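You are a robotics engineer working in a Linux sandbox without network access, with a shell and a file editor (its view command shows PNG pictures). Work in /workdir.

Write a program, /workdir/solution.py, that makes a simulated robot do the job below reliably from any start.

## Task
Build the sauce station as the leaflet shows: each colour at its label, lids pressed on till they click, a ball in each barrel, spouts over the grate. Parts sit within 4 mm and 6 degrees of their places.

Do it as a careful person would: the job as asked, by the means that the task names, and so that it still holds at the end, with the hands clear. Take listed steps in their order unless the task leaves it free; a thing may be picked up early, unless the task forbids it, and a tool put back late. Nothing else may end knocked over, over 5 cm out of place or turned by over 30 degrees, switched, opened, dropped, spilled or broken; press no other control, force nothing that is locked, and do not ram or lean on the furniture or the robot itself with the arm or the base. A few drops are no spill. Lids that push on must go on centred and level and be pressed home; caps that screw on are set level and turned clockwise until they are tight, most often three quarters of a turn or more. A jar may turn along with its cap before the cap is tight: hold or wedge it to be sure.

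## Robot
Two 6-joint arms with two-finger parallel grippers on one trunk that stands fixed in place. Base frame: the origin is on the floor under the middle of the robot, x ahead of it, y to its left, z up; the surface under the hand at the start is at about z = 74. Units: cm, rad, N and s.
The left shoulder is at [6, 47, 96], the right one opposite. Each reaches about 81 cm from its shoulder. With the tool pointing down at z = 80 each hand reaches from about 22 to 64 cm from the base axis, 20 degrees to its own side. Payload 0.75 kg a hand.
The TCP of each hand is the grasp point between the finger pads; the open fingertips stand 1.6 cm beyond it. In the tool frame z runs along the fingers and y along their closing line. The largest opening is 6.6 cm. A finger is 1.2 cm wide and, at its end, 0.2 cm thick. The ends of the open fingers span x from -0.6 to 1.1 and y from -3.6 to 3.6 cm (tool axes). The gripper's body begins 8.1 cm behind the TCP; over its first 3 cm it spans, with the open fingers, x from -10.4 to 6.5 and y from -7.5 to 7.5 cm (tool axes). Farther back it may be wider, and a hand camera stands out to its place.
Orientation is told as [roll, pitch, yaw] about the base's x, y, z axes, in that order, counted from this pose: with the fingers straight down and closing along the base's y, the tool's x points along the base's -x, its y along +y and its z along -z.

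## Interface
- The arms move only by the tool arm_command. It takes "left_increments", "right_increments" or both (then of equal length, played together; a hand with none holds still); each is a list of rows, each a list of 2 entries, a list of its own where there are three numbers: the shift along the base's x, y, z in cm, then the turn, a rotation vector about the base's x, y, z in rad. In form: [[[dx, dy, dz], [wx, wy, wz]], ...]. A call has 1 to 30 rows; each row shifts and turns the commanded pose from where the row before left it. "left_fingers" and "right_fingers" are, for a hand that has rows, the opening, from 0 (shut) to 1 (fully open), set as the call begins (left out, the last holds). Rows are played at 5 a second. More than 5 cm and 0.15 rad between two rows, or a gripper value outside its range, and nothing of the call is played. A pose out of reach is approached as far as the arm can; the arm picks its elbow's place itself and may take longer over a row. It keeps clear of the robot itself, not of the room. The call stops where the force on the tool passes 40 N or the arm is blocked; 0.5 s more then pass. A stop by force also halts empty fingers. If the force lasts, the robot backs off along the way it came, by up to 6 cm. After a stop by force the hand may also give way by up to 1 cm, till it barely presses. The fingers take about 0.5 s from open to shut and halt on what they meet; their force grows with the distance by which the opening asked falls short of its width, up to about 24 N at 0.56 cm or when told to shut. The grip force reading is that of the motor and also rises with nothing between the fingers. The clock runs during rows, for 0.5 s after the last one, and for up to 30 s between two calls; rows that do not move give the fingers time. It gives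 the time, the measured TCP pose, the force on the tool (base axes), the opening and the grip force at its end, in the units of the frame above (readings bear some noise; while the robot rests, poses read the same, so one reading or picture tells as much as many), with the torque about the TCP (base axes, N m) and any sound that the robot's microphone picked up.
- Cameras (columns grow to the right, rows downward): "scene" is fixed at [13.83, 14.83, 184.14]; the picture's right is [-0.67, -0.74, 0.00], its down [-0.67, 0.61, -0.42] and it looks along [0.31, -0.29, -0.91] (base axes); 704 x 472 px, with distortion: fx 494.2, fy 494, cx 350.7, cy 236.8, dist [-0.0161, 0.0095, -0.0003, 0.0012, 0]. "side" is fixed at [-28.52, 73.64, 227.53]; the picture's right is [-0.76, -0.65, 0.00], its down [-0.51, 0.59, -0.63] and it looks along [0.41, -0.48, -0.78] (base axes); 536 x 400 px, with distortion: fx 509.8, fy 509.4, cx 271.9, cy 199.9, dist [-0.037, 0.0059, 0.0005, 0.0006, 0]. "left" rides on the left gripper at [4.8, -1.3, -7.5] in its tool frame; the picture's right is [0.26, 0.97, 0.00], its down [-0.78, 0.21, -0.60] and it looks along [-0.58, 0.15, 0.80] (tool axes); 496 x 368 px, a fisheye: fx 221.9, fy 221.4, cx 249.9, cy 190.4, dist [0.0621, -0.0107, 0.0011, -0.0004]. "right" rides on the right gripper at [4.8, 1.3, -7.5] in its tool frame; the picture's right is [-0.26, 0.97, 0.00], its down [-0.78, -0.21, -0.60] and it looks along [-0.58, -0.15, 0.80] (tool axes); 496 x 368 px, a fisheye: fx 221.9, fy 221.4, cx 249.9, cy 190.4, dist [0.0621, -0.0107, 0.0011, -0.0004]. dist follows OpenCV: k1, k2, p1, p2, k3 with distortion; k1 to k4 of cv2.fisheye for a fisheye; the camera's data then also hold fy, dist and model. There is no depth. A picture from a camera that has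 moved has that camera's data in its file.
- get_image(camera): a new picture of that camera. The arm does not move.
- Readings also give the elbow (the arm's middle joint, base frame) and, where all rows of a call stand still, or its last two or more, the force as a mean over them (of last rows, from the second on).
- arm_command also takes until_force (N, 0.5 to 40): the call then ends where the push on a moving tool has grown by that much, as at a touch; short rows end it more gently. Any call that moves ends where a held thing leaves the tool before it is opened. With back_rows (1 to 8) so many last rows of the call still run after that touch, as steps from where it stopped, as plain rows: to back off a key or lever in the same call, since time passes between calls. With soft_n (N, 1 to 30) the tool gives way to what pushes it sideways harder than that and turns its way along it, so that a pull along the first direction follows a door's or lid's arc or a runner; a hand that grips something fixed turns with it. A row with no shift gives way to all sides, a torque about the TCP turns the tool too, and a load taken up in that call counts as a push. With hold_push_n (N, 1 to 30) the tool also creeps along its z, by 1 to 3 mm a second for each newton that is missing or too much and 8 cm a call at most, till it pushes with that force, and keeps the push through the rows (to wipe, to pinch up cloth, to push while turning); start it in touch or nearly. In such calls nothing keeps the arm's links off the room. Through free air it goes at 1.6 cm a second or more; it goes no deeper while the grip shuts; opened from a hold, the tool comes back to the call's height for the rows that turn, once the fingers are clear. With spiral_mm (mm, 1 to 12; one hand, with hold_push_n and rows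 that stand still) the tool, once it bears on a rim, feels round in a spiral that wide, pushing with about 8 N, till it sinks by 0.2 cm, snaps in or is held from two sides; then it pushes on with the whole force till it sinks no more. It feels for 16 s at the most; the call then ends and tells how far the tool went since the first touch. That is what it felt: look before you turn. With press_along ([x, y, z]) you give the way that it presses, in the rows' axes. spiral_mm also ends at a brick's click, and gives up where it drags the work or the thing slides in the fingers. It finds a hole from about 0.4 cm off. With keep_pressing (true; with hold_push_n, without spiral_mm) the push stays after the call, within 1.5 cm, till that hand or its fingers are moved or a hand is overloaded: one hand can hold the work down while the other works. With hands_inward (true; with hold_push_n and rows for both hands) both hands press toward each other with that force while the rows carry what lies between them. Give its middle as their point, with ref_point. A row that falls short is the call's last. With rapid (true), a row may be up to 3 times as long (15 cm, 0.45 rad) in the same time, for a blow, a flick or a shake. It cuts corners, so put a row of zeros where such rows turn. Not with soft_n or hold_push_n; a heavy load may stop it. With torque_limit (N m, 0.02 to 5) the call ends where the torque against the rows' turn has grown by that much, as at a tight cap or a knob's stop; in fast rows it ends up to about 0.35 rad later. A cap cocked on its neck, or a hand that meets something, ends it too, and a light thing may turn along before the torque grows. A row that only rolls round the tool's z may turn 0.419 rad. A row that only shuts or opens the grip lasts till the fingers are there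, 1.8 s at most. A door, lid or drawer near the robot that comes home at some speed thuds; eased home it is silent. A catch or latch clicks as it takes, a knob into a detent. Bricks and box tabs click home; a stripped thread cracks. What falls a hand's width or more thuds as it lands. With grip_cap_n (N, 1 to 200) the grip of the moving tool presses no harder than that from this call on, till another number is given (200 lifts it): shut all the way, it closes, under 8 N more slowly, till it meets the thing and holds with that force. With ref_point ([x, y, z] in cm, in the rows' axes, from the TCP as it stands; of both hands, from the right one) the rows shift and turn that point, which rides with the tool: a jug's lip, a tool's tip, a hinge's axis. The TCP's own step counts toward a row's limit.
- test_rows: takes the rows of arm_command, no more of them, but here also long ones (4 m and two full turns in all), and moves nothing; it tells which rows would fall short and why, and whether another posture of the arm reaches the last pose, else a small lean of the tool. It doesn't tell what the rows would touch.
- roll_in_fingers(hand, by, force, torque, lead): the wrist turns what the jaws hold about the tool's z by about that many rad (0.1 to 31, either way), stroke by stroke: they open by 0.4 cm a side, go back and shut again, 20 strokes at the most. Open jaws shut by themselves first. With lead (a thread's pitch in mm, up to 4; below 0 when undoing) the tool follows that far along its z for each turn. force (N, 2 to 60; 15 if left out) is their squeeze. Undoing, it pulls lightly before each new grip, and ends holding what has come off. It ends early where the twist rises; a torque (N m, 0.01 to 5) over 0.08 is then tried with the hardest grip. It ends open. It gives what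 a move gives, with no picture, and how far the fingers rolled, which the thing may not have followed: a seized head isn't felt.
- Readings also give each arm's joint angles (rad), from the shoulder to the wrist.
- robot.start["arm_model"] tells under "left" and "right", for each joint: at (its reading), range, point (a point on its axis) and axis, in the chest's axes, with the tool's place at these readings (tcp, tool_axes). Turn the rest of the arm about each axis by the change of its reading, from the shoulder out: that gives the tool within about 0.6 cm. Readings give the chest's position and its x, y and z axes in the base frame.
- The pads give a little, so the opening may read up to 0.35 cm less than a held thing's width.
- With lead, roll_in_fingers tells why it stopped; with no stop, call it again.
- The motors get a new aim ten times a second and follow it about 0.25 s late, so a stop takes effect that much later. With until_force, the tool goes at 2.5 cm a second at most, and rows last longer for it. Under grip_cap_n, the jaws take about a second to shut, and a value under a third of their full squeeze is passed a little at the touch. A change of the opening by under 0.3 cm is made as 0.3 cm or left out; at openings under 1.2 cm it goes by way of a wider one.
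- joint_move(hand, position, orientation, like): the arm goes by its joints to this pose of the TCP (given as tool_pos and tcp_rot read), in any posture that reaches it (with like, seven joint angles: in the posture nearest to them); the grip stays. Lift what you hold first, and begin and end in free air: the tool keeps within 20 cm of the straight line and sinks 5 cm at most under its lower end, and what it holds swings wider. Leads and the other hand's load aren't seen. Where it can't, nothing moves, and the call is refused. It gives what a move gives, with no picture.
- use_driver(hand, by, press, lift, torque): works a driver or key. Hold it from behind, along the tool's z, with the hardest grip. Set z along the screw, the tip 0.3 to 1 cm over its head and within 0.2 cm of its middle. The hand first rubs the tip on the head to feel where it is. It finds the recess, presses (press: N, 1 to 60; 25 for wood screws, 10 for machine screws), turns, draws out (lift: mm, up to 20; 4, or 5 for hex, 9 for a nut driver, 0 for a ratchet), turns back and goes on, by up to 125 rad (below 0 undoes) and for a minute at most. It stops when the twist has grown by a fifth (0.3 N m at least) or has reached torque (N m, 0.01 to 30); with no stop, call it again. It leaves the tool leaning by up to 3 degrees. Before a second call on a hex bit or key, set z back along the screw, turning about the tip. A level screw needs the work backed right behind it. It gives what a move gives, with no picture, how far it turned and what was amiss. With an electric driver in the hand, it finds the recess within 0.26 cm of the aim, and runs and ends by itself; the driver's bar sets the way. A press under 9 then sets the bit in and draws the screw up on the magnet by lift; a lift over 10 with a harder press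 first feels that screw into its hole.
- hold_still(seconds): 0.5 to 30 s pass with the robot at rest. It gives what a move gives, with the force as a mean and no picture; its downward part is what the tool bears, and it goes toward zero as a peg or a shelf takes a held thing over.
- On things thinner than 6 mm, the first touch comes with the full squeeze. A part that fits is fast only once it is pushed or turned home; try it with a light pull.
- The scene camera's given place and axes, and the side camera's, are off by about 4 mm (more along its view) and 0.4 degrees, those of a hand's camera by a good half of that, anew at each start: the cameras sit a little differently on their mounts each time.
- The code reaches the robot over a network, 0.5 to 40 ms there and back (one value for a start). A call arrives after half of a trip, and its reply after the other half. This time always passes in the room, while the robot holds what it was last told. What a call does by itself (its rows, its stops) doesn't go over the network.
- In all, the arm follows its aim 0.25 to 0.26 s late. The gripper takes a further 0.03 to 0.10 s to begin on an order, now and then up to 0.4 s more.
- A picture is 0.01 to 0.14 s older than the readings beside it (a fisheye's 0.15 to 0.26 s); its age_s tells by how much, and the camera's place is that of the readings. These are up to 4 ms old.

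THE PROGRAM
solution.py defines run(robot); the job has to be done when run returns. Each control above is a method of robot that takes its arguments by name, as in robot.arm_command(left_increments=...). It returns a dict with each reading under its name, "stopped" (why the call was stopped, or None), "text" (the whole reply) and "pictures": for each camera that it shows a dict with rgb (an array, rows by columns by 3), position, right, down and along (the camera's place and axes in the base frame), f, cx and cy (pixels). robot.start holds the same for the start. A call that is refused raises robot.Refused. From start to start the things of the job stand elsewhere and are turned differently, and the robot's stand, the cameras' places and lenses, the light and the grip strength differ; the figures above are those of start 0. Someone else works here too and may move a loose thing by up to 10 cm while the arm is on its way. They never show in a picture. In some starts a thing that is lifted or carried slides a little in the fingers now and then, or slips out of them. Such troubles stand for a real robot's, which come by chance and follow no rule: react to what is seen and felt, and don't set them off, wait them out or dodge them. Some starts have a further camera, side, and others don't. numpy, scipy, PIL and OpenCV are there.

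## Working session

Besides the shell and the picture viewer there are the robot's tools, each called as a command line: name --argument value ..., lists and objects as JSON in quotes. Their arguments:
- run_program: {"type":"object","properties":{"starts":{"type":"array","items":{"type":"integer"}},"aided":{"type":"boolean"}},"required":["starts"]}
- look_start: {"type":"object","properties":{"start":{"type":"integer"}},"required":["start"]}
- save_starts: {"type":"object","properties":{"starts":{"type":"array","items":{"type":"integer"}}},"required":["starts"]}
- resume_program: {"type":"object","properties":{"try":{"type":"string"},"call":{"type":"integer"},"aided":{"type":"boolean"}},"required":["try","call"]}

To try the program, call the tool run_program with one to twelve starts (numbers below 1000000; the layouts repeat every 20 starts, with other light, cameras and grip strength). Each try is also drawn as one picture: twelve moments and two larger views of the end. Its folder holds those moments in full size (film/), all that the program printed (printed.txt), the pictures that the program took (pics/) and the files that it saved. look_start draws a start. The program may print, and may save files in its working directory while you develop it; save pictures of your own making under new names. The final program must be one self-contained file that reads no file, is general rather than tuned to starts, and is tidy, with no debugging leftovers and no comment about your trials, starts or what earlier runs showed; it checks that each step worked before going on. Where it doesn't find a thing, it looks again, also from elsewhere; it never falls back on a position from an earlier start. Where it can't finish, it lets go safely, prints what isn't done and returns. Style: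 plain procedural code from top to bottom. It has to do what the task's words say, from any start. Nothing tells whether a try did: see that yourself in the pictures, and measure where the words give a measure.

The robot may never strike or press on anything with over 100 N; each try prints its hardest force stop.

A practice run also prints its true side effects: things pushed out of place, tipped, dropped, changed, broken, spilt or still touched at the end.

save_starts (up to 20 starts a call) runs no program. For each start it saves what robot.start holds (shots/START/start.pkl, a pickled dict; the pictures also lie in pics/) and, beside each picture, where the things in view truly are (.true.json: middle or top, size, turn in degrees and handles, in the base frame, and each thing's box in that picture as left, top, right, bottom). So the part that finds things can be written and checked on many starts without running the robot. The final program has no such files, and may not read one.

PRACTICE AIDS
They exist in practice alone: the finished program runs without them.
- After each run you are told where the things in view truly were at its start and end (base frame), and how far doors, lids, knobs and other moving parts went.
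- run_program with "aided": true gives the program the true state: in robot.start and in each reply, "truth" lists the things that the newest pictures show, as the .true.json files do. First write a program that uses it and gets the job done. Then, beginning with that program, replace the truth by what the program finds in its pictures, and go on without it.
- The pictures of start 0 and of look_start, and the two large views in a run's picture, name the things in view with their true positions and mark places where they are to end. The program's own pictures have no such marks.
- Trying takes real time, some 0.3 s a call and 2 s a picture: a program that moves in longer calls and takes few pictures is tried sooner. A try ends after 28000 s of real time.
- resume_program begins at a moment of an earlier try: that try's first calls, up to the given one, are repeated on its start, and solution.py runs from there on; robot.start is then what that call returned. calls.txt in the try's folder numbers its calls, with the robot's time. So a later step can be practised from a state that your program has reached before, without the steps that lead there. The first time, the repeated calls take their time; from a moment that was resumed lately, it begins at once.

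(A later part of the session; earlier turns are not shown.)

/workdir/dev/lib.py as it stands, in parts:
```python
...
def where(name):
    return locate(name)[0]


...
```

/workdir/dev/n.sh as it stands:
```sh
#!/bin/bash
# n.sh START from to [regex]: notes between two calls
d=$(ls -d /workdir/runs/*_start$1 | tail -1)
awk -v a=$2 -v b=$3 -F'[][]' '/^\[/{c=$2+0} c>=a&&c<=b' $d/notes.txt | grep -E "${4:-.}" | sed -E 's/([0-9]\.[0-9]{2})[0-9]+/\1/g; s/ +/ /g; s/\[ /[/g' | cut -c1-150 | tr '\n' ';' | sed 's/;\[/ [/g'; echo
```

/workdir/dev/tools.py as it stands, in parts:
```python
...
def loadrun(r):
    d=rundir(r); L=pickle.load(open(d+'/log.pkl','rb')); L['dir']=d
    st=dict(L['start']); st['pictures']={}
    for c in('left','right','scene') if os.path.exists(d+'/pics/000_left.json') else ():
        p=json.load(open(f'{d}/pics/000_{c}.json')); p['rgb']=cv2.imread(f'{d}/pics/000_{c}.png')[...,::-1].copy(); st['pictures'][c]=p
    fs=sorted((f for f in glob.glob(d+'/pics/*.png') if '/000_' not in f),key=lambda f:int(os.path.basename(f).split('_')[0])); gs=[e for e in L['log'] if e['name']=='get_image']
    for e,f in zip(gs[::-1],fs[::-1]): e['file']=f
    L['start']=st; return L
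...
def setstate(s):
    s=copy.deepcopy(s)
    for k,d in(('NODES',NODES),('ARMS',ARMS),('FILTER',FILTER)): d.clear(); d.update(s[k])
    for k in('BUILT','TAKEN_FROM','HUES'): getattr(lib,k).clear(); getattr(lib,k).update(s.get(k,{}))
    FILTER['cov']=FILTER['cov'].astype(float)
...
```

run_program --starts '[120,121,124,125,126,128,130,131,132,134,136,137]' --aided true

```text
start 120: the program ran to its end; ended at 1293 s after 765 calls; force stops 0; side effects: none; picture: runs/015_start120/film.png
truly, at the start (base frame, cm): sauce station middle [50.4, -8.9, 77.3], turned -95.0 degrees; brown sauce jar middle [59.7, 12.4, 79.4], turned -93.0 degrees; pump barrel middle [44.5, -30.9, 80.4], turned -87.0 degrees; valve ball middle [41.5, 29.1, 75.2], turned -93.0 degrees; pump spring middle [37.0, -31.8, 76.6], turned -87.0 degrees; brown plunger middle [55.8, -43.6, 79.1], turned -87.0 degrees; yellow sauce jar middle [60.6, 29.8, 79.4], turned -93.0 degrees; pump barrel middle [44.8, -37.5, 80.4], turned -87.0 degrees; valve ball middle [41.2, 22.1, 75.2], turned -93.0 degrees; pump spring middle [37.4, -38.2, 76.6], turned -87.0 degrees; yellow plunger middle [55.1, -30.4, 79.1], turned -87.0 degrees; red sauce jar middle [60.1, 21.1, 79.4], turned -93.0 degrees; pump barrel middle [45.1, -44.1, 80.4], turned -87.0 degrees; valve ball middle [40.8, 15.1, 75.2], turned -93.0 degrees; pump spring middle [37.7, -44.5, 76.6], turned -87.0 degrees; red plunger middle [55.4, -37.0, 79.1], turned -87.0 degrees
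truly, at the end (base frame, cm): sauce station middle [39.7, -6.0, 77.3], turned -90.0 degrees; brown sauce jar middle [42.8, 2.6, 80.2], turned -108.0 degrees; pump barrel middle [43.0, -6.1, 82.4], turned -58.0 degrees; pump spring middle [42.8, 2.4, 88.9], turned -14.0 degrees; brown plunger middle [39.8, 2.4, 88.4], turned -89.0 degrees; yellow sauce jar middle [42.9, -6.0, 80.2], turned -139.0 degrees; pump barrel middle [42.8, 2.5, 82.4], turned -82.0 degrees; pump spring middle [42.9, -6.1, 88.9], turned -80.0 degrees; yellow plunger middle [39.9, -6.1, 88.4], turned -89.0 degrees; red sauce jar middle [42.9, -14.6, 80.2], turned -150.0 degrees; pump barrel middle [42.9, -14.6, 82.4], turned -50.0 degrees; pump spring middle [42.8, -14.6, 88.9], turned -51.0 degrees; red plunger middle [39.9, -14.6, 88.4], turned -90.0 degrees; drip grate middle [35.0, -6.0, 76.1], turned 91.0 degrees; brown pump lid middle [42.8, 2.6, 85.4], turned 73.0 degrees; yellow pump lid middle [42.9, -6.0, 85.4], turned 91.0 degrees
The sauce station is built.
calls 765 real 1091 cpu 146

start 121: the program ran to its end; ended at 1305 s after 772 calls; force stops 0; side effects: none; picture: runs/015_start121/film.png
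truly, at the start (base frame, cm): sauce station middle [43.6, -4.4, 77.3], turned -88.0 degrees; brown sauce jar middle [53.8, 17.5, 79.4], turned -90.0 degrees; pump barrel middle [40.7, -24.7, 80.4], turned -87.0 degrees; valve ball middle [34.8, 33.2, 75.2], turned -90.0 degrees; pump spring middle [33.2, -25.7, 76.6], turned -87.0 degrees; brown plunger middle [52.0, -37.3, 79.1], turned -87.0 degrees; yellow sauce jar middle [53.8, 34.9, 79.4], turned -90.0 degrees; pump barrel middle [41.0, -31.3, 80.4], turned -87.0 degrees; valve ball middle [34.8, 26.2, 75.2], turned -90.0 degrees; pump spring middle [33.5, -32.1, 76.6], turned -87.0 degrees; yellow plunger middle [51.3, -24.1, 79.1], turned -87.0 degrees; red sauce jar middle [53.8, 26.2, 79.4], turned -90.0 degrees; pump barrel middle [41.4, -37.9, 80.4], turned -87.0 degrees; valve ball middle [34.8, 19.2, 75.2], turned -90.0 degrees; pump spring middle [33.9, -38.4, 76.6], turned -87.0 degrees; red plunger middle [51.6, -30.7, 79.1], turned -87.0 degrees
truly, at the end (base frame, cm): sauce station middle [38.2, -3.2, 77.3], turned -87.0 degrees; brown sauce jar middle [40.9, 5.5, 80.2], turned -104.0 degrees; pump barrel middle [41.3, -3.1, 82.4], turned -77.0 degrees; pump spring middle [41.0, 5.5, 88.9], turned -116.0 degrees; brown plunger middle [37.9, 5.3, 88.4], turned -86.0 degrees; yellow sauce jar middle [41.4, -3.0, 80.2], turned -135.0 degrees; pump barrel middle [40.9, 5.6, 82.4], turned -87.0 degrees; pump spring middle [41.3, -3.1, 88.9], turned -61.0 degrees; yellow plunger middle [38.3, -3.1, 88.4], turned -88.0 degrees; red sauce jar middle [41.8, -11.6, 80.2], turned -87.0 degrees; pump barrel middle [41.9, -11.7, 82.4], turned -59.0 degrees; pump spring middle [42.0, -11.6, 88.9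], turned -62.0 degrees; red plunger middle [38.8, -11.8, 88.4], turned -87.0 degrees; drip grate middle [33.5, -3.4, 76.1], turned 93.0 degrees; brown pump lid middle [40.9, 5.5, 85.4], turned 168.0 degrees; yellow pump lid middle [41.4, -3.0, 85.4], turned 86.0 degrees
mishap 115 jar 1 the jar does not go in
mishap 208 jar 2 the jar does not go in
The sauce station is built.
calls 772 real 1142 cpu 157

start 124: the program ran to its end; ended at 1344 s after 773 calls; force stops 0; side effects: none; picture: runs/015_start124/film.png
truly, at the start (base frame, cm): sauce station middle [56.3, -4.6, 77.3], turned 91.0 degrees; brown sauce jar middle [61.9, 17.9, 79.4], turned -89.0 degrees; pump barrel middle [48.0, -26.2, 80.4], turned -95.0 degrees; valve ball middle [42.7, 33.4, 75.2], turned -89.0 degrees; pump spring middle [40.4, -26.0, 76.6], turned -95.0 degrees; brown plunger middle [57.3, -40.4, 79.1], turned -95.0 degrees; yellow sauce jar middle [61.7, 35.3, 79.4], turned -89.0 degrees; pump barrel middle [47.4, -32.8, 80.4], turned -95.0 degrees; valve ball middle [42.8, 26.4, 75.2], turned -89.0 degrees; pump spring middle [39.9, -32.4, 76.6], turned -95.0 degrees; yellow plunger middle [58.5, -27.2, 79.1], turned -95.0 degrees; red sauce jar middle [61.8, 26.6, 79.4], turned -89.0 degrees; pump barrel middle [46.7, -39.4, 80.4], turned -95.0 degrees; valve ball middle [42.9, 19.4, 75.2], turned -89.0 degrees; pump spring middle [39.3, -38.8, 76.6], turned -95.0 degrees; red plunger middle [57.9, -33.8, 79.1], turned -95.0 degrees
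truly, at the end (base frame, cm): sauce station middle [45.8, -5.6, 77.3], turned -1.0 degrees; brown sauce jar middle [37.4, -2.3, 80.2], turned -120.0 degrees; pump barrel middle [46.0, -2.5, 82.4], turned -71.0 degrees; pump spring middle [54.6, -2.8, 89.0], turned -140.0 degrees; brown plunger middle [37.5, -5.4, 88.4], turned -1.0 degrees; yellow sauce jar middle [46.0, -2.4, 80.2], turned -131.0 degrees; pump barrel middle [54.6, -2.8, 82.5], turned -40.0 degrees; pump spring middle [46.0, -2.5, 88.9], turned -109.0 degrees; yellow plunger middle [45.9, -5.4, 88.4], turned -2.0 degrees; red sauce jar middle [54.6, -2.7, 80.2], turned -72.0 degrees; pump barrel middle [37.5, -2.3, 82.4], turned -50.0 degrees; pump spring middle [37.5, -2.3, 88.9], turned -56.0 degrees; red plunger middle [54.5, -5.9, 88.5], turned -2.0 degrees; drip grate middle [45.6, -10.3, 76.1], turned -1.0 degrees; brown pump lid middle [37.4, -2.3, 85.4], turned 35.0 degrees; yellow pump lid middle [46.0, -2.4, 85.4], turned 89.0 degrees
mishap 230 jar 2 the jar does not go in
The sauce station is built.
calls 773 real 1154 cpu 152

start 125: the program ran to its end; ended at 204 s after 94 calls; force stops 0; side effects: none; picture: runs/015_start125/film.png
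truly, at the start (base frame, cm): sauce station middle [57.2, -2.6, 77.3], turned -90.0 degrees; brown sauce jar middle [66.8, 18.2, 79.4], turned -89.0 degrees; pump barrel middle [55.0, -21.5, 80.4], turned -88.0 degrees; valve ball middle [47.5, 33.6, 75.2], turned -89.0 degrees; pump spring middle [47.6, -22.2, 76.6], turned -88.0 degrees; brown plunger middle [66.0, -34.4, 79.1], turned -88.0 degrees; yellow sauce jar middle [66.5, 35.6, 79.4], turned -89.0 degrees; pump barrel middle [55.2, -28.1, 80.4], turned -88.0 degrees; valve ball middle [47.7, 26.6, 75.2], turned -89.0 degrees; pump spring middle [47.7, -28.6, 76.6], turned -88.0 degrees; yellow plunger middle [65.7, -21.2, 79.1], turned -88.0 degrees; red sauce jar middle [66.7, 26.9, 79.4], turned -89.0 degrees; pump barrel middle [55.4, -34.7, 80.4], turned -88.0 degrees; valve ball middle [47.8, 19.6, 75.2], turned -89.0 degrees; pump spring middle [47.9, -35.0, 76.6], turned -88.0 degrees; red plunger middle [65.8, -27.8, 79.1], turned -88.0 degrees
truly, at the end (base frame, cm): sauce station middle [54.3, -3.2, 77.3], turned -101.0 degrees; brown sauce jar middle [66.8, 18.2, 79.4], turned -89.0 degrees; pump barrel middle [55.0, -21.5, 80.4], turned -88.0 degrees; valve ball middle [47.5, 33.6, 75.2], turned -89.0 degrees; pump spring middle [47.6, -22.2, 76.6], turned -88.0 degrees; brown plunger middle [66.0, -34.4, 79.1], turned -88.0 degrees; yellow sauce jar middle [66.5, 35.6, 79.4], turned -89.0 degrees; pump barrel middle [55.2, -28.1, 80.4], turned -88.0 degrees; valve ball middle [47.7, 26.6, 75.2], turned -89.0 degrees; pump spring middle [47.7, -28.6, 76.6], turned -88.0 degrees; yellow plunger middle [65.7, -21.2, 79.1], turned -88.0 degrees; red sauce jar middle [66.7, 26.9, 79.4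], turned -89.0 degrees; pump barrel middle [55.4, -34.7, 80.4], turned -88.0 degrees; valve ball middle [47.8, 19.6, 75.2], turned -89.0 degrees; pump spring middle [47.9, -35.0, 76.6], turned -88.0 degrees; red plunger middle [65.8, -27.8, 79.1], turned -88.0 degrees
mishap 45 grate the grate is out of reach
mishap 49 grate the grate is out of reach
mishap 53 grate the grate is out of reach
mishap 57 grate the grate is out of reach
mishap 61 grate the grate is out of reach
mishap 65 grate the grate is out of reach
mishap 69 grate the grate is out of reach
mishap 73 grate the grate is out of reach
mishap 77 grate the grate is out of reach
mishap 81 grate the grate is out of reach
mishap 85 grate the grate is out of reach
mishap 89 grate the grate is out of reach
Stopped because the grate is out of reach. Steps not done: grate, jar, lid, barrel, ball, spring, plunger.
calls 94 real 140 cpu 26

start 126: the program ran to its end; ended at 1279 s after 799 calls; force stops 0; side effects: none; picture: runs/015_start126/film.png
truly, at the start (base frame, cm): sauce station middle [48.7, -9.1, 77.3], turned -86.0 degrees; brown sauce jar middle [59.0, 11.9, 79.4], turned -95.0 degrees; pump barrel middle [49.5, -30.2, 80.4], turned -96.0 degrees; valve ball middle [41.3, 29.0, 75.2], turned -95.0 degrees; pump spring middle [42.0, -29.9, 76.6], turned -96.0 degrees; brown plunger middle [58.8, -44.4, 79.1], turned -96.0 degrees; yellow sauce jar middle [60.3, 29.2, 79.4], turned -95.0 degrees; pump barrel middle [48.9, -36.7, 80.4], turned -96.0 degrees; valve ball middle [40.7, 22.1, 75.2], turned -95.0 degrees; pump spring middle [41.4, -36.3, 76.6], turned -96.0 degrees; yellow plunger middle [60.1, -31.2, 79.1], turned -96.0 degrees; red sauce jar middle [59.7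, 20.6, 79.4], turned -95.0 degrees; pump barrel middle [48.2, -43.3, 80.4], turned -96.0 degrees; valve ball middle [40.2, 15.1, 75.2], turned -95.0 degrees; pump spring middle [40.8, -42.7, 76.6], turned -96.0 degrees; red plunger middle [59.5, -37.8, 79.1], turned -96.0 degrees
truly, at the end (base frame, cm): sauce station middle [41.4, -7.1, 77.3], turned -85.0 degrees; brown sauce jar middle [43.8, 1.8, 80.2], turned -114.0 degrees; pump barrel middle [45.4, -15.3, 82.4], turned -84.0 degrees; valve ball middle [43.9, 1.9, 78.4], turned -125.0 degrees; pump spring middle [43.8, 1.9, 88.9], turned -112.0 degrees; brown plunger middle [40.9, 1.6, 88.4], turned -86.0 degrees; yellow sauce jar middle [44.6, -6.8, 80.2], turned -115.0 degrees; pump barrel middle [43.9, 1.8, 82.4], turned -77.0 degrees; valve ball middle [44.7, -6.8, 78.4], turned -116.0 degrees; pump spring middle [44.6, -6.8, 88.9], turned -73.0 degrees; yellow plunger middle [41.7, -6.9, 88.4], turned -85.0 degrees; red sauce jar middle [45.4, -15.3, 80.2], turned -159.0 degrees; pump barrel middle [44.7, -6.8, 82.4], turned -57.0 degrees; valve ball middle [45.4, -15.2, 78.4], turned -134.0 degrees; pump spring middle [45.4, -15.3, 88.9], turned -67.0 degrees; red plunger middle [42.4, -15.5, 88.4], turned -85.0 degrees
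mishap 85 jar 1 the jar is not where it was
The sauce station is built.
calls 799 real 1124 cpu 154

start 128: the program ran to its end; ended at 1533 s after 937 calls; force stops 0; side effects: none; picture: runs/015_start128/film.png
truly, at the start (base frame, cm): sauce station middle [46.7, -3.8, 77.3], turned -89.0 degrees; brown sauce jar middle [54.3, 16.9, 79.4], turned -89.0 degrees; pump barrel middle [42.3, -26.5, 80.4], turned -94.0 degrees; valve ball middle [35.0, 32.3, 75.2], turned -89.0 degrees; pump spring middle [34.8, -26.5, 76.6], turned -94.0 degrees; brown plunger middle [52.1, -40.4, 79.1], turned -94.0 degrees; yellow sauce jar middle [54.0, 34.3, 79.4], turned -89.0 degrees; pump barrel middle [41.9, -33.1, 80.4], turned -94.0 degrees; valve ball middle [35.1, 25.3, 75.2], turned -89.0 degrees; pump spring middle [34.4, -32.9, 76.6], turned -94.0 degrees; yellow plunger middle [53.0, -27.2, 79.1], turned -94.0 degrees; red sauce jar middle [54.1, 25.6, 79.4], turned -89.0 degrees; pump barrel middle [41.5, -39.7, 80.4], turned -94.0 degrees; valve ball middle [35.2, 18.3, 75.2], turned -89.0 degrees; pump spring middle [34.0, -39.3, 76.6], turned -94.0 degrees; red plunger middle [52.5, -33.8, 79.1], turned -94.0 degrees
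truly, at the end (base frame, cm): sauce station middle [38.9, -3.4, 77.3], turned -82.0 degrees; brown sauce jar middle [40.9, 5.6, 80.2], turned -111.0 degrees; pump barrel middle [43.1, -11.4, 82.4], turned -73.0 degrees; valve ball middle [41.0, 5.5, 78.4], turned -113.0 degrees; pump spring middle [40.9, 5.4, 88.9], turned -126.0 degrees; brown plunger middle [37.9, 5.1, 88.4], turned -81.0 degrees; yellow sauce jar middle [42.1, -3.1, 80.2], turned -131.0 degrees; pump barrel middle [40.9, 5.5, 82.4], turned -22.0 degrees; valve ball middle [42.1, -3.1, 78.4], turned -109.0 degrees; pump spring middle [42.1, -3.0, 88.9], turned -81.0 degrees; yellow plunger middle [39.0, -3.5, 88.4], turned -83.0 degrees; red sauce jar middle [43.2, -11.5, 80.2], turned -76.0 degrees; pump barrel middle [42.0, -3.1, 82.4], turned -52.0 degrees; valve ball middle [43.2, -11.4, 78.4], turned -114.0 degrees; pump spring middle [43.1, -11.4, 88.9], turned -64.0 degrees; red plunger middle [40.1, -11.8, 88.4], turned -82.0 degrees
mishap 113 jar 1 the jar does not go in
mishap 136 jar 1 the jar does not go in
mishap 154 jar 1 the jar does not go in
mishap 196 jar 1 the jar does not go in
mishap 211 jar 1 the jar is not where it was
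mishap 254 jar 1 the jar does not go in
The sauce station is built.
calls 937 real 1310 cpu 187

start 130: the program ran to its end; ended at 1164 s after 661 calls; force stops 0; side effects: none; picture: runs/015_start130/film.png
truly, at the start (base frame, cm): sauce station middle [43.7, -4.5, 77.3], turned -86.0 degrees; brown sauce jar middle [48.8, 17.5, 79.4], turned -90.0 degrees; pump barrel middle [37.1, -25.5, 80.4], turned -84.0 degrees; valve ball middle [29.8, 33.2, 75.2], turned -90.0 degrees; pump spring middle [29.7, -26.8, 76.6], turned -84.0 degrees; brown plunger middle [49.1, -37.4, 79.1], turned -84.0 degrees; yellow sauce jar middle [48.8, 34.9, 79.4], turned -90.0 degrees; pump barrel middle [37.8, -32.0, 80.4], turned -84.0 degrees; valve ball middle [29.8, 26.2, 75.2], turned -90.0 degrees; pump spring middle [30.4, -33.2, 76.6], turned -84.0 degrees; yellow plunger middle [47.6, -24.3, 79.1], turned -84.0 degrees; red sauce jar middle [48.8, 26.2, 79.4], turned -90.0 degrees; pump barrel middle [38.5, -38.6, 80.4], turned -84.0 degrees; valve ball middle [29.8, 19.2, 75.2], turned -90.0 degrees; pump spring middle [31.1, -39.5, 76.6], turned -84.0 degrees; red plunger middle [48.4, -30.9, 79.1], turned -84.0 degrees
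truly, at the end (base frame, cm): sauce station middle [36.4, -2.6, 77.3], turned -85.0 degrees; brown sauce jar middle [38.8, 6.3, 80.2], turned -104.0 degrees; pump barrel middle [40.3, -11.0, 82.4], turned -72.0 degrees; valve ball middle [38.9, 6.3, 78.4], turned -118.0 degrees; pump spring middle [38.9, 6.3, 88.9], turned -120.0 degrees; brown plunger middle [48.7, -36.7, 79.0], turned -89.0 degrees; yellow sauce jar middle [39.6, -2.3, 80.2], turned -124.0 degrees; pump barrel middle [38.9, 6.3, 82.4], turned -72.0 degrees; valve ball middle [39.6, -2.2, 78.4], turned -108.0 degrees; pump spring middle [39.6, -2.2, 88.9], turned -81.0 degrees; yellow plunger middle [35.8, 5.9, 88.4], turned -83.0 degrees; red sauce jar middle [40.4, -10.9, 80.2], turned -84.0 degrees; pump barrel middle [39.6, -2.2, 82.4], turned -45.0 degrees; valve ball middle [40.3, -10.9, 78.4], turned -111.0 degrees; pump spring middle [40.4, -11.0, 88.9], turned -52.0 degrees; red plunger middle [48.0, -30.4, 79.0], turned -85.0 degrees
mishap 612 plunger 0 the plunger does not go in
mishap 659 plunger 1 the plunger is not where it was
^^
  File "solution.py", line 1772, in place
    costs = posture_costs(hand, [tool_for(name, over_seat(kind, hole, -sink, turn)) for turn in turns], opening(kind, 0.4), (0, 2.5, sink + top))
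  File "solution.py", line 1250, in posture_costs
    aside = wrap(yaw_of(tool @ pose(turn=TOOL_DOWN)) - bearing(hand, tool[:3, 3]))
                                                       ~~~~~~~^^^^^^^^^^^^^^^^^^^
  File "solution.py", line 126, in bearing
    return np.arctan2(point[1] - SHOULDER[hand][1], point[0] - SHOULDER[hand][0])
                                 ~~~~~~~~^^^^^^
KeyError: 'barrel 1'

calls 661 real 1005 cpu 134

start 131: the program ran to its end; ended at 1291 s after 779 calls; force stops 0; side effects: none; picture: runs/015_start131/film.png
truly, at the start (base frame, cm): sauce station middle [41.3, -3.7, 77.3], turned -96.0 degrees; brown sauce jar middle [56.2, 17.2, 79.4], turned -91.0 degrees; pump barrel middle [42.5, -26.6, 80.4], turned -97.0 degrees; valve ball middle [37.4, 33.1, 75.2], turned -91.0 degrees; pump spring middle [35.0, -26.2, 76.6], turned -97.0 degrees; brown plunger middle [51.4, -41.1, 79.1], turned -97.0 degrees; yellow sauce jar middle [56.4, 34.6, 79.4], turned -91.0 degrees; pump barrel middle [41.6, -33.2, 80.4], turned -97.0 degrees; valve ball middle [37.3, 26.1, 75.2], turned -91.0 degrees; pump spring middle [34.2, -32.6, 76.6], turned -97.0 degrees; yellow plunger middle [53.0, -28.0, 79.1], turned -97.0 degrees; red sauce jar middle [56.3, 25.9, 79.4], turned -91.0 degrees; pump barrel middle [40.8, -39.7, 80.4], turned -97.0 degrees; valve ball middle [37.3, 19.1, 75.2], turned -91.0 degrees; pump spring middle [33.4, -38.9, 76.6], turned -97.0 degrees; red plunger middle [52.2, -34.5, 79.1], turned -97.0 degrees
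truly, at the end (base frame, cm): sauce station middle [38.5, -2.8, 77.3], turned -84.0 degrees; brown sauce jar middle [40.8, 6.2, 80.2], turned -105.0 degrees; pump barrel middle [42.6, -11.1, 82.4], turned -88.0 degrees; pump spring middle [40.8, 6.3, 88.9], turned -123.0 degrees; brown plunger middle [37.8, 6.0, 88.4], turned -84.0 degrees; yellow sauce jar middle [41.8, -2.5, 80.2], turned -134.0 degrees; pump barrel middle [40.8, 6.2, 82.4], turned -95.0 degrees; pump spring middle [41.7, -2.5, 88.9], turned -82.0 degrees; yellow plunger middle [38.7, -2.8, 88.4], turned -84.0 degrees; red sauce jar middle [42.6, -11.0, 80.2], turned -80.0 degrees; pump barrel middle [41.8, -2.4, 82.4], turned -52.0 degrees; pump spring middle [42.6, -11.0, 88.9], turned -69.0 degrees; red plunger middle [39.5, -11.3, 88.4], turned -84.0 degrees; drip grate middle [33.9, -3.2, 76.1], turned 96.0 degrees; brown pump lid middle [40.8, 6.2, 85.4], turned 76.0 degrees; yellow pump lid middle [41.8, -2.5, 85.4], turned 96.0 degrees
mishap 117 jar 1 the jar does not go in
mishap 270 lid 2 the lid does not go in
mishap 579 spring 0 the spring does not go in
The sauce station is built.
calls 779 real 1145 cpu 155

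start 132: the program ran to its end; ended at 1265 s after 734 calls; force stops 0; side effects: none; picture: runs/015_start132/film.png
truly, at the start (base frame, cm): sauce station middle [45.9, -3.9, 77.3], turned -93.0 degrees; brown sauce jar middle [57.7, 19.0, 79.4], turned -87.0 degrees; pump barrel middle [45.4, -24.0, 80.4], turned -93.0 degrees; valve ball middle [38.0, 33.7, 75.2], turned -87.0 degrees; pump spring middle [37.8, -24.1, 76.6], turned -93.0 degrees; brown plunger middle [55.2, -37.8, 79.1], turned -93.0 degrees; yellow sauce jar middle [56.8, 36.4, 79.4], turned -87.0 degrees; pump barrel middle [45.0, -30.6, 80.4], turned -93.0 degrees; valve ball middle [38.3, 26.7, 75.2], turned -87.0 degrees; pump spring middle [37.5, -30.5, 76.6], turned -93.0 degrees; yellow plunger middle [56.0, -24.7, 79.1], turned -93.0 degrees; red sauce jar middle [57.3, 27.7, 79.4], turned -87.0 degrees; pump barrel middle [44.6, -37.2, 80.4], turned -93.0 degrees; valve ball middle [38.7, 19.8, 75.2], turned -87.0 degrees; pump spring middle [37.1, -36.9, 76.6], turned -93.0 degrees; red plunger middle [55.6, -31.2, 79.1], turned -93.0 degrees
truly, at the end (base frame, cm): sauce station middle [41.7, -2.5, 77.3], turned -83.0 degrees; brown sauce jar middle [43.9, 6.5, 80.2], turned -103.0 degrees; pump barrel middle [44.9, -2.2, 82.4], turned -71.0 degrees; valve ball middle [44.1, 6.5, 78.4], turned -110.0 degrees; pump spring middle [44.0, 6.5, 88.9], turned -125.0 degrees; brown plunger middle [41.0, 6.2, 88.4], turned -83.0 degrees; yellow sauce jar middle [44.9, -2.1, 80.2], turned -133.0 degrees; pump barrel middle [44.0, 6.5, 82.4], turned -92.0 degrees; valve ball middle [44.9, -2.1, 78.4], turned -113.0 degrees; pump spring middle [44.9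, -2.2, 88.9], turned -117.0 degrees; yellow plunger middle [42.0, -2.4, 88.4], turned -84.0 degrees; red sauce jar middle [45.9, -10.7, 80.2], turned -72.0 degrees; pump barrel middle [46.0, -10.7, 82.4], turned -61.0 degrees; valve ball middle [46.0, -10.7, 78.4], turned -107.0 degrees; pump spring middle [45.9, -10.7, 88.9], turned -71.0 degrees; red plunger middle [42.9, -11.0, 88.4], turned -83.0 degrees
mishap 639 plunger 2 the plunger does not go in
The sauce station is built.
calls 734 real 1121 cpu 147

start 134: the program ran to its end; ended at 1279 s after 755 calls; force stops 0; side effects: none; picture: runs/015_start134/film.png
truly, at the start (base frame, cm): sauce station middle [49.7, -3.6, 77.3], turned 37.0 degrees; brown sauce jar middle [53.8, 17.5, 79.4], turned -90.0 degrees; pump barrel middle [39.7, -26.1, 80.4], turned -92.0 degrees; valve ball middle [34.8, 33.2, 75.2], turned -90.0 degrees; pump spring middle [32.2, -26.4, 76.6], turned -92.0 degrees; brown plunger middle [50.0, -39.6, 79.1], turned -92.0 degrees; yellow sauce jar middle [53.8, 34.9, 79.4], turned -90.0 degrees; pump barrel middle [39.5, -32.7, 80.4], turned -92.0 degrees; valve ball middle [34.8, 26.2, 75.2], turned -90.0 degrees; pump spring middle [32.0, -32.8, 76.6], turned -92.0 degrees; yellow plunger middle [50.4, -26.4, 79.1], turned -92.0 degrees; red sauce jar middle [53.8, 26.2, 79.4], turned -90.0 degrees; pump barrel middle [39.3, -39.3, 80.4], turned -92.0 degrees; valve ball middle [34.8, 19.2, 75.2], turned -90.0 degrees; pump spring middle [31.8, -39.2, 76.6], turned -92.0 degrees; red plunger middle [50.2, -33.0, 79.1], turned -92.0 degrees
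truly, at the end (base frame, cm): sauce station middle [40.9, -1.2, 77.3], turned -13.0 degrees; brown sauce jar middle [33.3, 3.9, 80.2], turned -113.0 degrees; pump barrel middle [33.4, 3.8, 82.4], turned -46.0 degrees; pump spring middle [50.0, 0.0, 88.9], turned -129.0 degrees; brown plunger middle [32.6, 0.8, 88.4], turned -13.0 degrees; yellow sauce jar middle [41.7, 1.8, 80.2], turned -133.0 degrees; pump barrel middle [50.0, 0.0, 82.4], turned -98.0 degrees; pump spring middle [41.6, 1.9, 88.9], turned -126.0 degrees; yellow plunger middle [40.9, -1.2, 88.4], turned -14.0 degrees; red sauce jar middle [50.0, -0.1, 80.2], turned -133.0 degrees; pump barrel middle [41.6, 1.8, 82.4], turned -75.0 degrees; pump spring middle [33.4, 3.8, 88.9], turned -5.0 degrees; red plunger middle [49.4, -3.0, 88.4], turned -14.0 degrees; drip grate middle [39.9, -5.6, 76.1], turned -13.0 degrees; brown pump lid middle [33.3, 3.9, 85.4], turned 175.0 degrees; yellow pump lid middle [41.7, 1.8, 85.4], turned 87.0 degrees
mishap 87 jar 1 the jar is not where it was
mishap 378 barrel 0 row 6 (right hand): the held thing left the tool
The sauce station is built.
calls 755 real 1115 cpu 142

start 136: the program ran to its end; ended at 1448 s after 819 calls; force stops 0; side effects: none; picture: runs/015_start136/film.png
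truly, at the start (base frame, cm): sauce station middle [51.6, 2.5, 77.3], turned 178.0 degrees; brown sauce jar middle [55.0, 18.1, 79.4], turned -88.0 degrees; pump barrel middle [45.5, -24.2, 80.4], turned -91.0 degrees; valve ball middle [35.4, 33.1, 75.2], turned -88.0 degrees; pump spring middle [38.0, -24.6, 76.6], turned -91.0 degrees; brown plunger middle [55.9, -37.6, 79.1], turned -91.0 degrees; yellow sauce jar middle [54.3, 35.5, 79.4], turned -88.0 degrees; pump barrel middle [45.4, -30.8, 80.4], turned -91.0 degrees; valve ball middle [35.7, 26.1, 75.2], turned -88.0 degrees; pump spring middle [37.9, -31.0, 76.6], turned -91.0 degrees; yellow plunger middle [56.1, -24.4, 79.1], turned -91.0 degrees; red sauce jar middle [54.7, 26.8, 79.4], turned -88.0 degrees; pump barrel middle [42.6, -38.5, 80.4], turned -174.0 degrees; valve ball middle [35.9, 19.2, 75.2], turned -88.0 degrees; pump spring middle [37.7, -37.4, 76.6], turned -91.0 degrees; red plunger middle [56.0, -31.0, 79.1], turned -91.0 degrees
truly, at the end (base frame, cm): sauce station middle [39.0, -2.6, 77.3], turned -81.0 degrees; brown sauce jar middle [40.7, 6.5, 80.2], turned -108.0 degrees; pump barrel middle [42.3, -2.0, 82.4], turned -61.0 degrees; pump spring middle [40.7, 6.5, 88.9], turned -121.0 degrees; brown plunger middle [37.8, 6.1, 88.4], turned -80.0 degrees; yellow sauce jar middle [42.2, -2.1, 80.2], turned -130.0 degrees; pump barrel middle [40.8, 6.5, 82.4], turned -95.0 degrees; pump spring middle [42.3, -2.0, 88.9], turned -95.0 degrees; yellow plunger middle [39.2, -2.5, 88.4], turned -81.0 degrees; red sauce jar middle [43.6, -10.5, 80.2], turned -81.0 degrees; pump barrel middle [43.7, -10.6, 82.4], turned -146.0 degrees; pump spring middle [43.7, -10.6, 88.9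], turned -67.0 degrees; red plunger middle [40.7, -11.0, 88.4], turned -81.0 degrees; drip grate middle [34.5, -3.5, 76.1], turned 99.0 degrees; brown pump lid middle [40.7, 6.5, 85.4], turned -110.0 degrees; yellow pump lid middle [42.2, -2.1, 85.4], turned 90.0 degrees
The sauce station is built.
calls 819 real 1185 cpu 154

start 137: the program ran to its end; ended at 1327 s after 757 calls; force stops 0; side effects: none; picture: runs/015_start137/film.png
truly, at the start (base frame, cm): sauce station middle [49.6, -2.9, 77.3], turned 14.0 degrees; brown sauce jar middle [54.0, 17.9, 79.4], turned -91.0 degrees; pump barrel middle [42.3, -22.7, 80.4], turned -89.0 degrees; valve ball middle [35.3, 33.9, 75.2], turned -91.0 degrees; pump spring middle [34.8, -23.4, 76.6], turned -89.0 degrees; brown plunger middle [53.2, -35.7, 79.1], turned -89.0 degrees; yellow sauce jar middle [54.3, 35.2, 79.4], turned -91.0 degrees; pump barrel middle [42.4, -29.3, 80.4], turned -89.0 degrees; valve ball middle [35.2, 26.9, 75.2], turned -91.0 degrees; pump spring middle [34.9, -29.8, 76.6], turned -89.0 degrees; yellow plunger middle [52.9, -22.5, 79.1], turned -89.0 degrees; red sauce jar middle [54.2, 26.6, 79.4], turned -91.0 degrees; pump barrel middle [42.6, -35.9, 80.4], turned -89.0 degrees; valve ball middle [35.0, 19.9, 75.2], turned -91.0 degrees; pump spring middle [35.1, -36.2, 76.6], turned -89.0 degrees; red plunger middle [53.0, -29.1, 79.1], turned -89.0 degrees
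truly, at the end (base frame, cm): sauce station middle [44.0, -3.7, 77.3], turned -1.0 degrees; brown sauce jar middle [35.5, -0.4, 80.2], turned -116.0 degrees; pump barrel middle [44.2, -0.5, 82.4], turned -72.0 degrees; pump spring middle [52.8, -0.6, 88.9], turned -29.0 degrees; brown plunger middle [35.4, -3.4, 88.4], turned -1.0 degrees; yellow sauce jar middle [44.1, -0.5, 80.2], turned -131.0 degrees; pump barrel middle [52.7, -0.7, 82.4], turned -29.0 degrees; pump spring middle [35.4, -0.5, 88.9], turned -62.0 degrees; yellow plunger middle [44.1, -3.6, 88.4], turned -1.0 degrees; red sauce jar middle [52.7, -0.7, 80.2], turned -67.0 degrees; pump barrel middle [35.5, -0.5, 82.4], turned -50.0 degrees; pump spring middle [44.2, -0.5, 88.9], turned -117.0 degrees; red plunger middle [52.7, -3.6, 88.4], turned -1.0 degrees; drip grate middle [44.0, -8.4, 76.1], turned -1.0 degrees; brown pump lid middle [35.5, -0.4, 85.4], turned -128.0 degrees; yellow pump lid middle [44.1, -0.5, 85.4], turned 89.0 degrees
The sauce station is built.
calls 757 real 1155 cpu 151
```

```bash
cd /workdir; cat > tmp/t21.py <<'EOF'
from tools import *
for r in sys.argv[1:]:
    L=loadrun(r); print(r)
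    pics=[e for e in L['log'] if e['name']=='get_image']
    for kind in('jar','lid','plunger','label'):
        out=[]
        for e in (pics[8],pics[int(len(pics)*.78)],pics[-1]):
            H=e['state']['HUES']; out.append(' '.join(str(np.round(H[f'{kind} {i}'][0],2)) if f'{kind} {i}' in H else 'None' for i in range(3)))
        print('  ',kind[:5].ljust(5),' | '.join(out))
EOF
./py tmp/t21.py 130 131; dev/n.sh 130 560 661 'missing|search|plan |before|MISH|turned'
```

```text
130
   jar   [0.16 0.27] [0.38 0.05] [0.14 0.13] | [0.14 0.2 ] [0.31 0.05] [0.13 0.11] | [0.14 0.19] [0.31 0.05] [0.11 0.1 ]
   lid   [0.45 0.01] [0.18 0.1 ] [0.12 0.31] | [0.47 0.01] [0.17 0.11] [0.14 0.31] | [0.46 0.01] [0.18 0.11] [0.14 0.3 ]
   plung [0.14 0.34] [0.52 0.01] [0.2  0.12] | [0.13 0.31] [0.48 0.01] [0.2  0.12] | [0.14 0.31] [0.15 0.32] [0.17 0.12]
   label None [0.11 0.17] [0.28 0.05] | [0.07 0.09] [0.12 0.22] [0.34 0.05] | [0.07 0.09] [0.12 0.22] [0.34 0.05]
131
   jar   [0.14 0.27] [0.38 0.03] [0.12 0.08] | [0.11 0.16] [0.28 0.04] [0.11 0.1 ] | [0.1  0.14] [0.25 0.04] [0.09 0.08]
   lid   [ 0.41 -0.  ] [0.17 0.1 ] [0.06 0.22] | [0.43 0.01] [0.16 0.09] [0.11 0.28] | [0.43 0.01] [0.15 0.09] [0.11 0.27]
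   plung [0.12 0.31] [0.49 0.  ] [0.17 0.11] | [0.06 0.23] [0.48 0.  ] [0.17 0.1 ] | [0.1  0.25] [0.49 0.  ] [0.17 0.1 ]
   label [0.02 0.06] [0.07 0.12] [0.17 0.04] | [0.06 0.07] [0.07 0.13] [0.19 0.03] | [0.06 0.07] [0.07 0.13] [0.17 0.03]
[561] plan spring 2 right 1.7 0. [565] before spring 2 0.57 [567] before spring 2 0.56 [588] plan plunger 0 right 6.77 30. [591] before plunger 0 0.68 [593] before plunger 0 0.69 [612] MISHAP plunger 0 the plunger does not go in [656] plan plunger 1 right 4.15 20. [659] missing plunger 1 0.01 [659] search plunger 1 right camera [0.63 0.52 0.5 0.49] [51.18 -29.42 74.22] [659] before plunger 1 0.64 [659] MISHAP plunger 1 the plunger is not where it was;
```

```bash
cd /workdir; dev/n.sh 130 586 661 | cut -c1-3500; cat > tmp/t22.py <<'EOF'
from tools import *
L=loadrun(sys.argv[1]); a,b=int(sys.argv[2]),int(sys.argv[3])
for e in L['log']:
    if e['name']=='get_image' and a<=e['call']<=b:
        H=e['state']['HUES']; setstate(e['state'])
        print(e['call'],e['args']['camera'][0],[(np.round(H[f'plunger {i}'][0],2).tolist() if f'plunger {i}' in H else None) for i in range(3)],[where(f'plunger {i}')[:3,3].round(1).tolist() for i in range(3)],[(t['name'][0],t['centre']) for t in e['reply']['truth'] if 'plunger' in t['name']])
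EOF
./py tmp/t22.py 130 586 661 | awk 'NR<3 || NR%4==0'
```

```text
[587] inspect spring 2 left 0.42 [588] inspect spring 2 right 0.59 [588] placed spring 2 [0.01 -0. 0. ] 0.33 30.25 [588] plan plunger 0 right 6.77 30. [591] before plunger 0 0.68 [593] before plunger 0 0.69 [594] down [-0.05 -0.09 -0. ] [594] at grip [0.09 -0.03 -0.05] [595] grip plunger 3.43 [597] lifted plunger 0 0.72 3.43 [597] place plunger 0 0 2.8 [599] astray left {'plunger 0': 0.32} 0.01 [603] align [-0.21 0.16 3.24] [-0.23 -0.14 0.33] [0.51, 0.64] [0.76, None] [608] align [-0.04 -0.06 -0.06] [-0.35 -0.07 0.24] [0.44, 0.6] [0.75, None] [610] lowered 1.2 [-0.01 0.12 -0.28] 0.39 0.42 [612] lowered 4.97 [0.02 0.47 0.23] 0.98 0.42 [612] MISHAP plunger 0 the plunger does not go in [614] place plunger 0 0 2.75 [619] align [0.03 -0.12 3.76] [1.68 0.47 -0.12] [0.54, 0.67] [0.76, None] [626] align [0.08 -0.09 0.13] [-0.4 0.01 0.05] [0.46, 0.61] [0.76, None] [633] align [0.1 0.19 -0.12] [-0.01 0.33 -0.17] [0.48, 0.6] [0.73, None] [640] align [0.13 0.14 -0.16] [0.05 -0.07 -0.4 ] [0.47, 0.59] [0.75, None] [647] align [-0.03 0.08 -0.26] [0.31 -0.26 -0.22] [0.43, 0.6] [0.75, None] [649] lowered 1.2 [0.15 -0.04 0.31] 0.63 0.45 [651] lowered 4.97 [-0.2 0.11 0.26] 0.55 0.42 [655] inspect plunger 0 left 0.47 [656] inspect plunger 0 right 0.66 [656] placed plunger 0 [-0.09 -0.02 0.08] 0.79 1.26 [656] plan plunger 1 right 4.15 20. [659] missing plunger 1 0.01 [659] search plunger 1 right camera [0.63 0.52 0.5 0.49] [51.18 -29.42 74.22] [659] before plunger 1 0.64 [659] MISHAP plunger 1 the plunger is not where it was;Traceback (most recent call last):; File "solution.py", line 2046, in run; _main(_Proxy(robot)); ~~~~~^^^^^^^^^^^^^^^; File "solution.py", line 2003, in run; assemble(robot, hand, kind, hole, labels[hole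] if kind in ("jar", "lid", "plunger") else None); ~~~~~~~~^^^^^^^^^^^^^^^^^^^^^^^^^^^^^^^^^^^^^^^^^^^^^^^^^^^^^^^^^^^^^^^^^^^^^^^^^^^^^^^^^^^^^^; File "solution.py", line 1900, in assemble; place(robot, NODES[name]["parent"], name, hole); ~~~~~^^^^^^^^^^^^^^^^^^^^^^^^^^^^^^^^^^^^^^^^^^; File "solution.py", line 1772, in place; costs = posture_costs(hand, [tool_for(name, over_seat(kind, hole, -sink, turn)) for turn in turns], opening(kind, 0.4), (0, 2.5, sink + top)); File "solution.py", line 1250, in posture_costs; aside = wrap(yaw_of(tool @ pose(turn=TOOL_DOWN)) - bearing(hand, tool[:3, 3])); ~~~~~~~^^^^^^^^^^^^^^^^^^^; File "solution.py", line 126, in bearing; return np.arctan2(point[1] - SHOULDER[hand][1], point[0] - SHOULDER[hand][0]); ~~~~~~~~^^^^^^;KeyError: 'barrel 1';
587 l [[0.13, 0.31], [0.15, 0.33], [0.17, 0.11]] [[50.8, -23.1, 74.2], [50.9, -23.1, 74.2], [52.5, -36.3, 74.2]] [('b', [48.8, -36.7, 79.0]), ('y', [47.3, -23.8, 79.0]), ('r', [48.1, -30.3, 79.0])]
588 r [[0.13, 0.31], [0.15, 0.33], [0.17, 0.11]] [[50.8, -23.2, 74.2], [50.9, -23.1, 74.2], [52.6, -36.3, 74.2]] [('b', [48.8, -36.7, 79.0]), ('y', [47.3, -23.8, 79.0]), ('r', [48.1, -30.3, 79.0])]
593 r [[0.13, 0.31], [0.15, 0.32], [0.17, 0.12]] [[50.8, -23.2, 74.2], [50.9, -23.1, 74.2], [52.5, -36.3, 74.2]] [('b', [48.8, -36.7, 79.0]), ('y', [47.3, -23.8, 79.0]), ('r', [48.1, -30.3, 79.0])]
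603 r [[0.13, 0.31], [0.15, 0.32], [0.17, 0.12]] [[38.7, 6.6, 92.0], [50.9, -23.2, 74.2], [52.4, -36.3, 74.2]] [('b', [48.7, -36.7, 79.0]), ('y', [35.6, 6.0, 96.7]), ('r', [48.0, -30.4, 79.0])]
612 l [[0.14, 0.31], [0.15, 0.32], [0.17, 0.12]] [[39.0, 6.8, 83.6], [50.9, -23.2, 74.2], [52.4, -36.4, 74.2]] [('b', [48.7, -36.7, 79.0]), ('y', [35.9, 6.1, 88.4]), ('r', [48.0, -30.4, 79.0])]
625 l [[0.14, 0.31], [0.15, 0.32], [0.17, 0.12]] [[39.1, 6.3, 88.9], [50.9, -23.2, 74.2], [52.5, -36.3, 74.2]] [('b', [48.7, -36.7, 79.0]), ('y', [35.9, 5.8, 93.7]), ('r', [48.0, -30.4, 79.0])]
639 l [[0.14, 0.31], [0.15, 0.32], [0.17, 0.12]] [[39.1, 6.5, 88.6], [50.9, -23.2, 74.2], [52.5, -36.3, 74.2]] [('b', [48.7, -36.7, 79.0]), ('y', [36.0, 6.0, 93.4]), ('r', [48.0, -30.4, 79.0])]
649 l [[0.14, 0.31], [0.15, 0.32], [0.17, 0.12]] [[39.1, 6.3, 87.4], [50.9, -23.2, 74.2], [52.5, -36.2, 74.2]] [('b', [48.7, -36.7, 79.0]), ('y', [35.9, 5.8, 92.2]), ('r', [48.0, -30.4, 79.0])]
659 r [[0.14, 0.31], [0.15, 0.32], [0.17, 0.12]] [[38.9, 6.4, 83.4], [50.9, -23.2, 74.2], [52.5, -36.3, 74.2]] [('b', [48.7, -36.7, 79.0]), ('y', [35.8, 5.9, 88.4]), ('r', [48.0, -30.4, 79.0])]
```

```bash
cd /workdir; dev/n.sh 130 0 600 'missing|search (pl|sp|ba|li|ja)|turned pl'; for s in 120 121 124 126 128 131 132 134 136 137; do echo $s; dev/n.sh $s 12 1000 'search [^g]'; done
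```

```text
[6] search jar tray scene camera [0.91 0.91 0.91 0.91] [30.66 26.41 74. ] [314] turned plunger 2 354. 0.43 0.66 [541] missing plunger 1 0.32 [541] search plunger 1 right camera [0.73 0.48 0.41 0.38] [51.81 -22.81 74.15];
120
[194] search ball 2 left camera [0.57 0.49 0. 0. ] [40.72 14.17 74.35] [350] search plunger 0 right camera [0.63 0.59 0.51 0.5 ] [57.1 -30.43 74.4 ];
121
[385] search plunger 2 right camera [0.54 0.53 0.52 0.51] [55.77 -36.69 74.26];
124
[366] search plunger 1 right camera [0.53 0.39 0.33 0.32] [60.52 -34.95 74.32] [603] search plunger 2 right camera [0.65 0.6 0.42 0.42] [68.37 -42.85 73.94] [627] search plunger 2 right camera [0.37 0.36 0.34 0.34] [73.47 -40.09 73.95] [629] search plunger 2 right camera [0.41 0.41 0.38 0.38] [70.91 -41.43 73.89] [655] search plunger 2 right camera [0.32 0.3 0.29 0.28] [75.29 -42.24 73.95] [657] search plunger 2 right camera [0.43 0.42 0.37 0.32] [66.94 -35.73 73.86] [695] search plunger 2 right camera [0.64 0.44 0.43 0.4 ] [60.05 -40.87 74.3 ];
126
[85] search jar 1 left camera [0.89 0.29 0.28 0.22] [56.72 22.13 74.26] [285] search ball 2 left camera [0.21 0.14 0.1 -0. ] [39.92 6.91 73.8 ] [328] search plunger 2 right camera [0.57 0.52 0.49 0.47] [61.46 -43.92 74.26];
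128
[165] search ball 2 left camera [0.65 0.29 0. 0. ] [35.11 18.16 74.26] [211] search jar 1 left camera [0.73 0.73 0.72 0.43] [55.63 22.98 74.19] [573] search spring 2 right camera [0.51 0.49 0.49 0.48] [41.39 -32.63 74.23] [727] search spring 2 right camera [0.36 0.35 0.34 0.33] [41.68 -26.57 74.26] [729] search spring 2 right camera [0.29 0.28 0.26 0.24] [41.61 -26.64 74.24] [755] search spring 2 right camera [0.43 0.43 0.43 0.42] [33.86 -39.03 74.23] [757] search plunger 1 right camera [0.42 0.42 0.41 0.4 ] [62.47 -32.62 73.82];
131
[209] search ball 0 left camera [0. 0. 0. 0.] [37.78 32.79 74.29] [456] search ball 1 left camera [0.65 0. 0. 0. ] [37.39 25.87 74.5 ];
132
[555] search plunger 2 right camera [0.47 0.46 0.45 0.34] [63.79 -37.01 73.84];
134
[87] search jar 1 left camera [0.88 0.15 0.15 0.15] [48.93 27.43 74.27] [454] search ball 1 left camera [0.44 0. 0. 0. ] [35.47 26.32 74.39] [551] search plunger 0 right camera [0.38 0.38 0.36 0.27] [53.63 -26.09 74.27];
136
[14] search barrel 2 right camera [0.81 0.58 0.54 0.41] [42.51 -37.76 74.34] [179] search jar 2 left camera [0.81 0.81 0.42 0.3 ] [52.49 18.67 74.42] [495] search barrel 2 right camera [0.73 0.41 0.36 0.35] [42.04 -38.52 74.41] [522] search ball 2 left camera [0.29 0.17 0. 0. ] [42.49 10.94 80.59];
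137
[16] search spring 1 right camera [0.43 0.43 0.42 0.42] [35.31 -30.1 74.47] [16] search plunger 2 right camera [0.45 0.42 0.37 0.37] [55.59 -36.37 74.46] [569] search plunger 2 right camera [0.55 0.54 0.39 0.38] [57.2 -29.09 74.28] [625] search plunger 2 right camera [0.58 0.56 0.46 0.34] [57.06 -28.57 74.3 ] [686] search plunger 2 right camera [0.64 0.62 0.44 0.44] [56.21 -35.18 74.36];
```

```bash
cd /workdir; for s in 120 121 124 126 128 130 131 132 134 136 137; do echo -n "$s: "; dev/n.sh $s 12 1000 'missing' | sed 's/missing //g'; done; ./py dev/see.py 124 4 260 366:plunger_1:12+ 603:plunger_2:16+ @130 541:plunger_1:12+ @137 569:plunger_2:12+
```

```text
120: [194] ball 2 0.46 [350] plunger 0 0.38;
121: [385] plunger 2 0.39;
124: [366] plunger 1 0.38 [603] plunger 2 0.35 [627] plunger 2 0.09 [629] plunger 2 0.24 [655] plunger 2 -0.01 [657] plunger 2 0.02 [695] plunger 2 0.01;
126: [85] jar 1 -0. [285] ball 2 0.58 [328] plunger 2 0.38;
128: [165] ball 2 0.58 [211] jar 1 -0. [573] spring 2 0.28 [727] spring 2 0.19 [729] spring 2 0.17 [755] spring 2 0.28 [757] plunger 1 0.36;
130: [541] plunger 1 0.32 [659] plunger 1 0.01;
131: [209] ball 0 0.57 [456] ball 1 0.26;
132: [555] plunger 2 0.38;
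134: [87] jar 1 -0.01 [454] ball 1 0.26 [551] plunger 0 0.34;
136: [14] barrel 2 -0.01 [179] jar 2 0. [495] barrel 2 0.31 [522] ball 2 0.51;
137: [16] spring 1 0.29 [16] plunger 2 0.38 [569] plunger 2 0.38 [625] plunger 2 0.1 [686] plunger 2 0.02;
```

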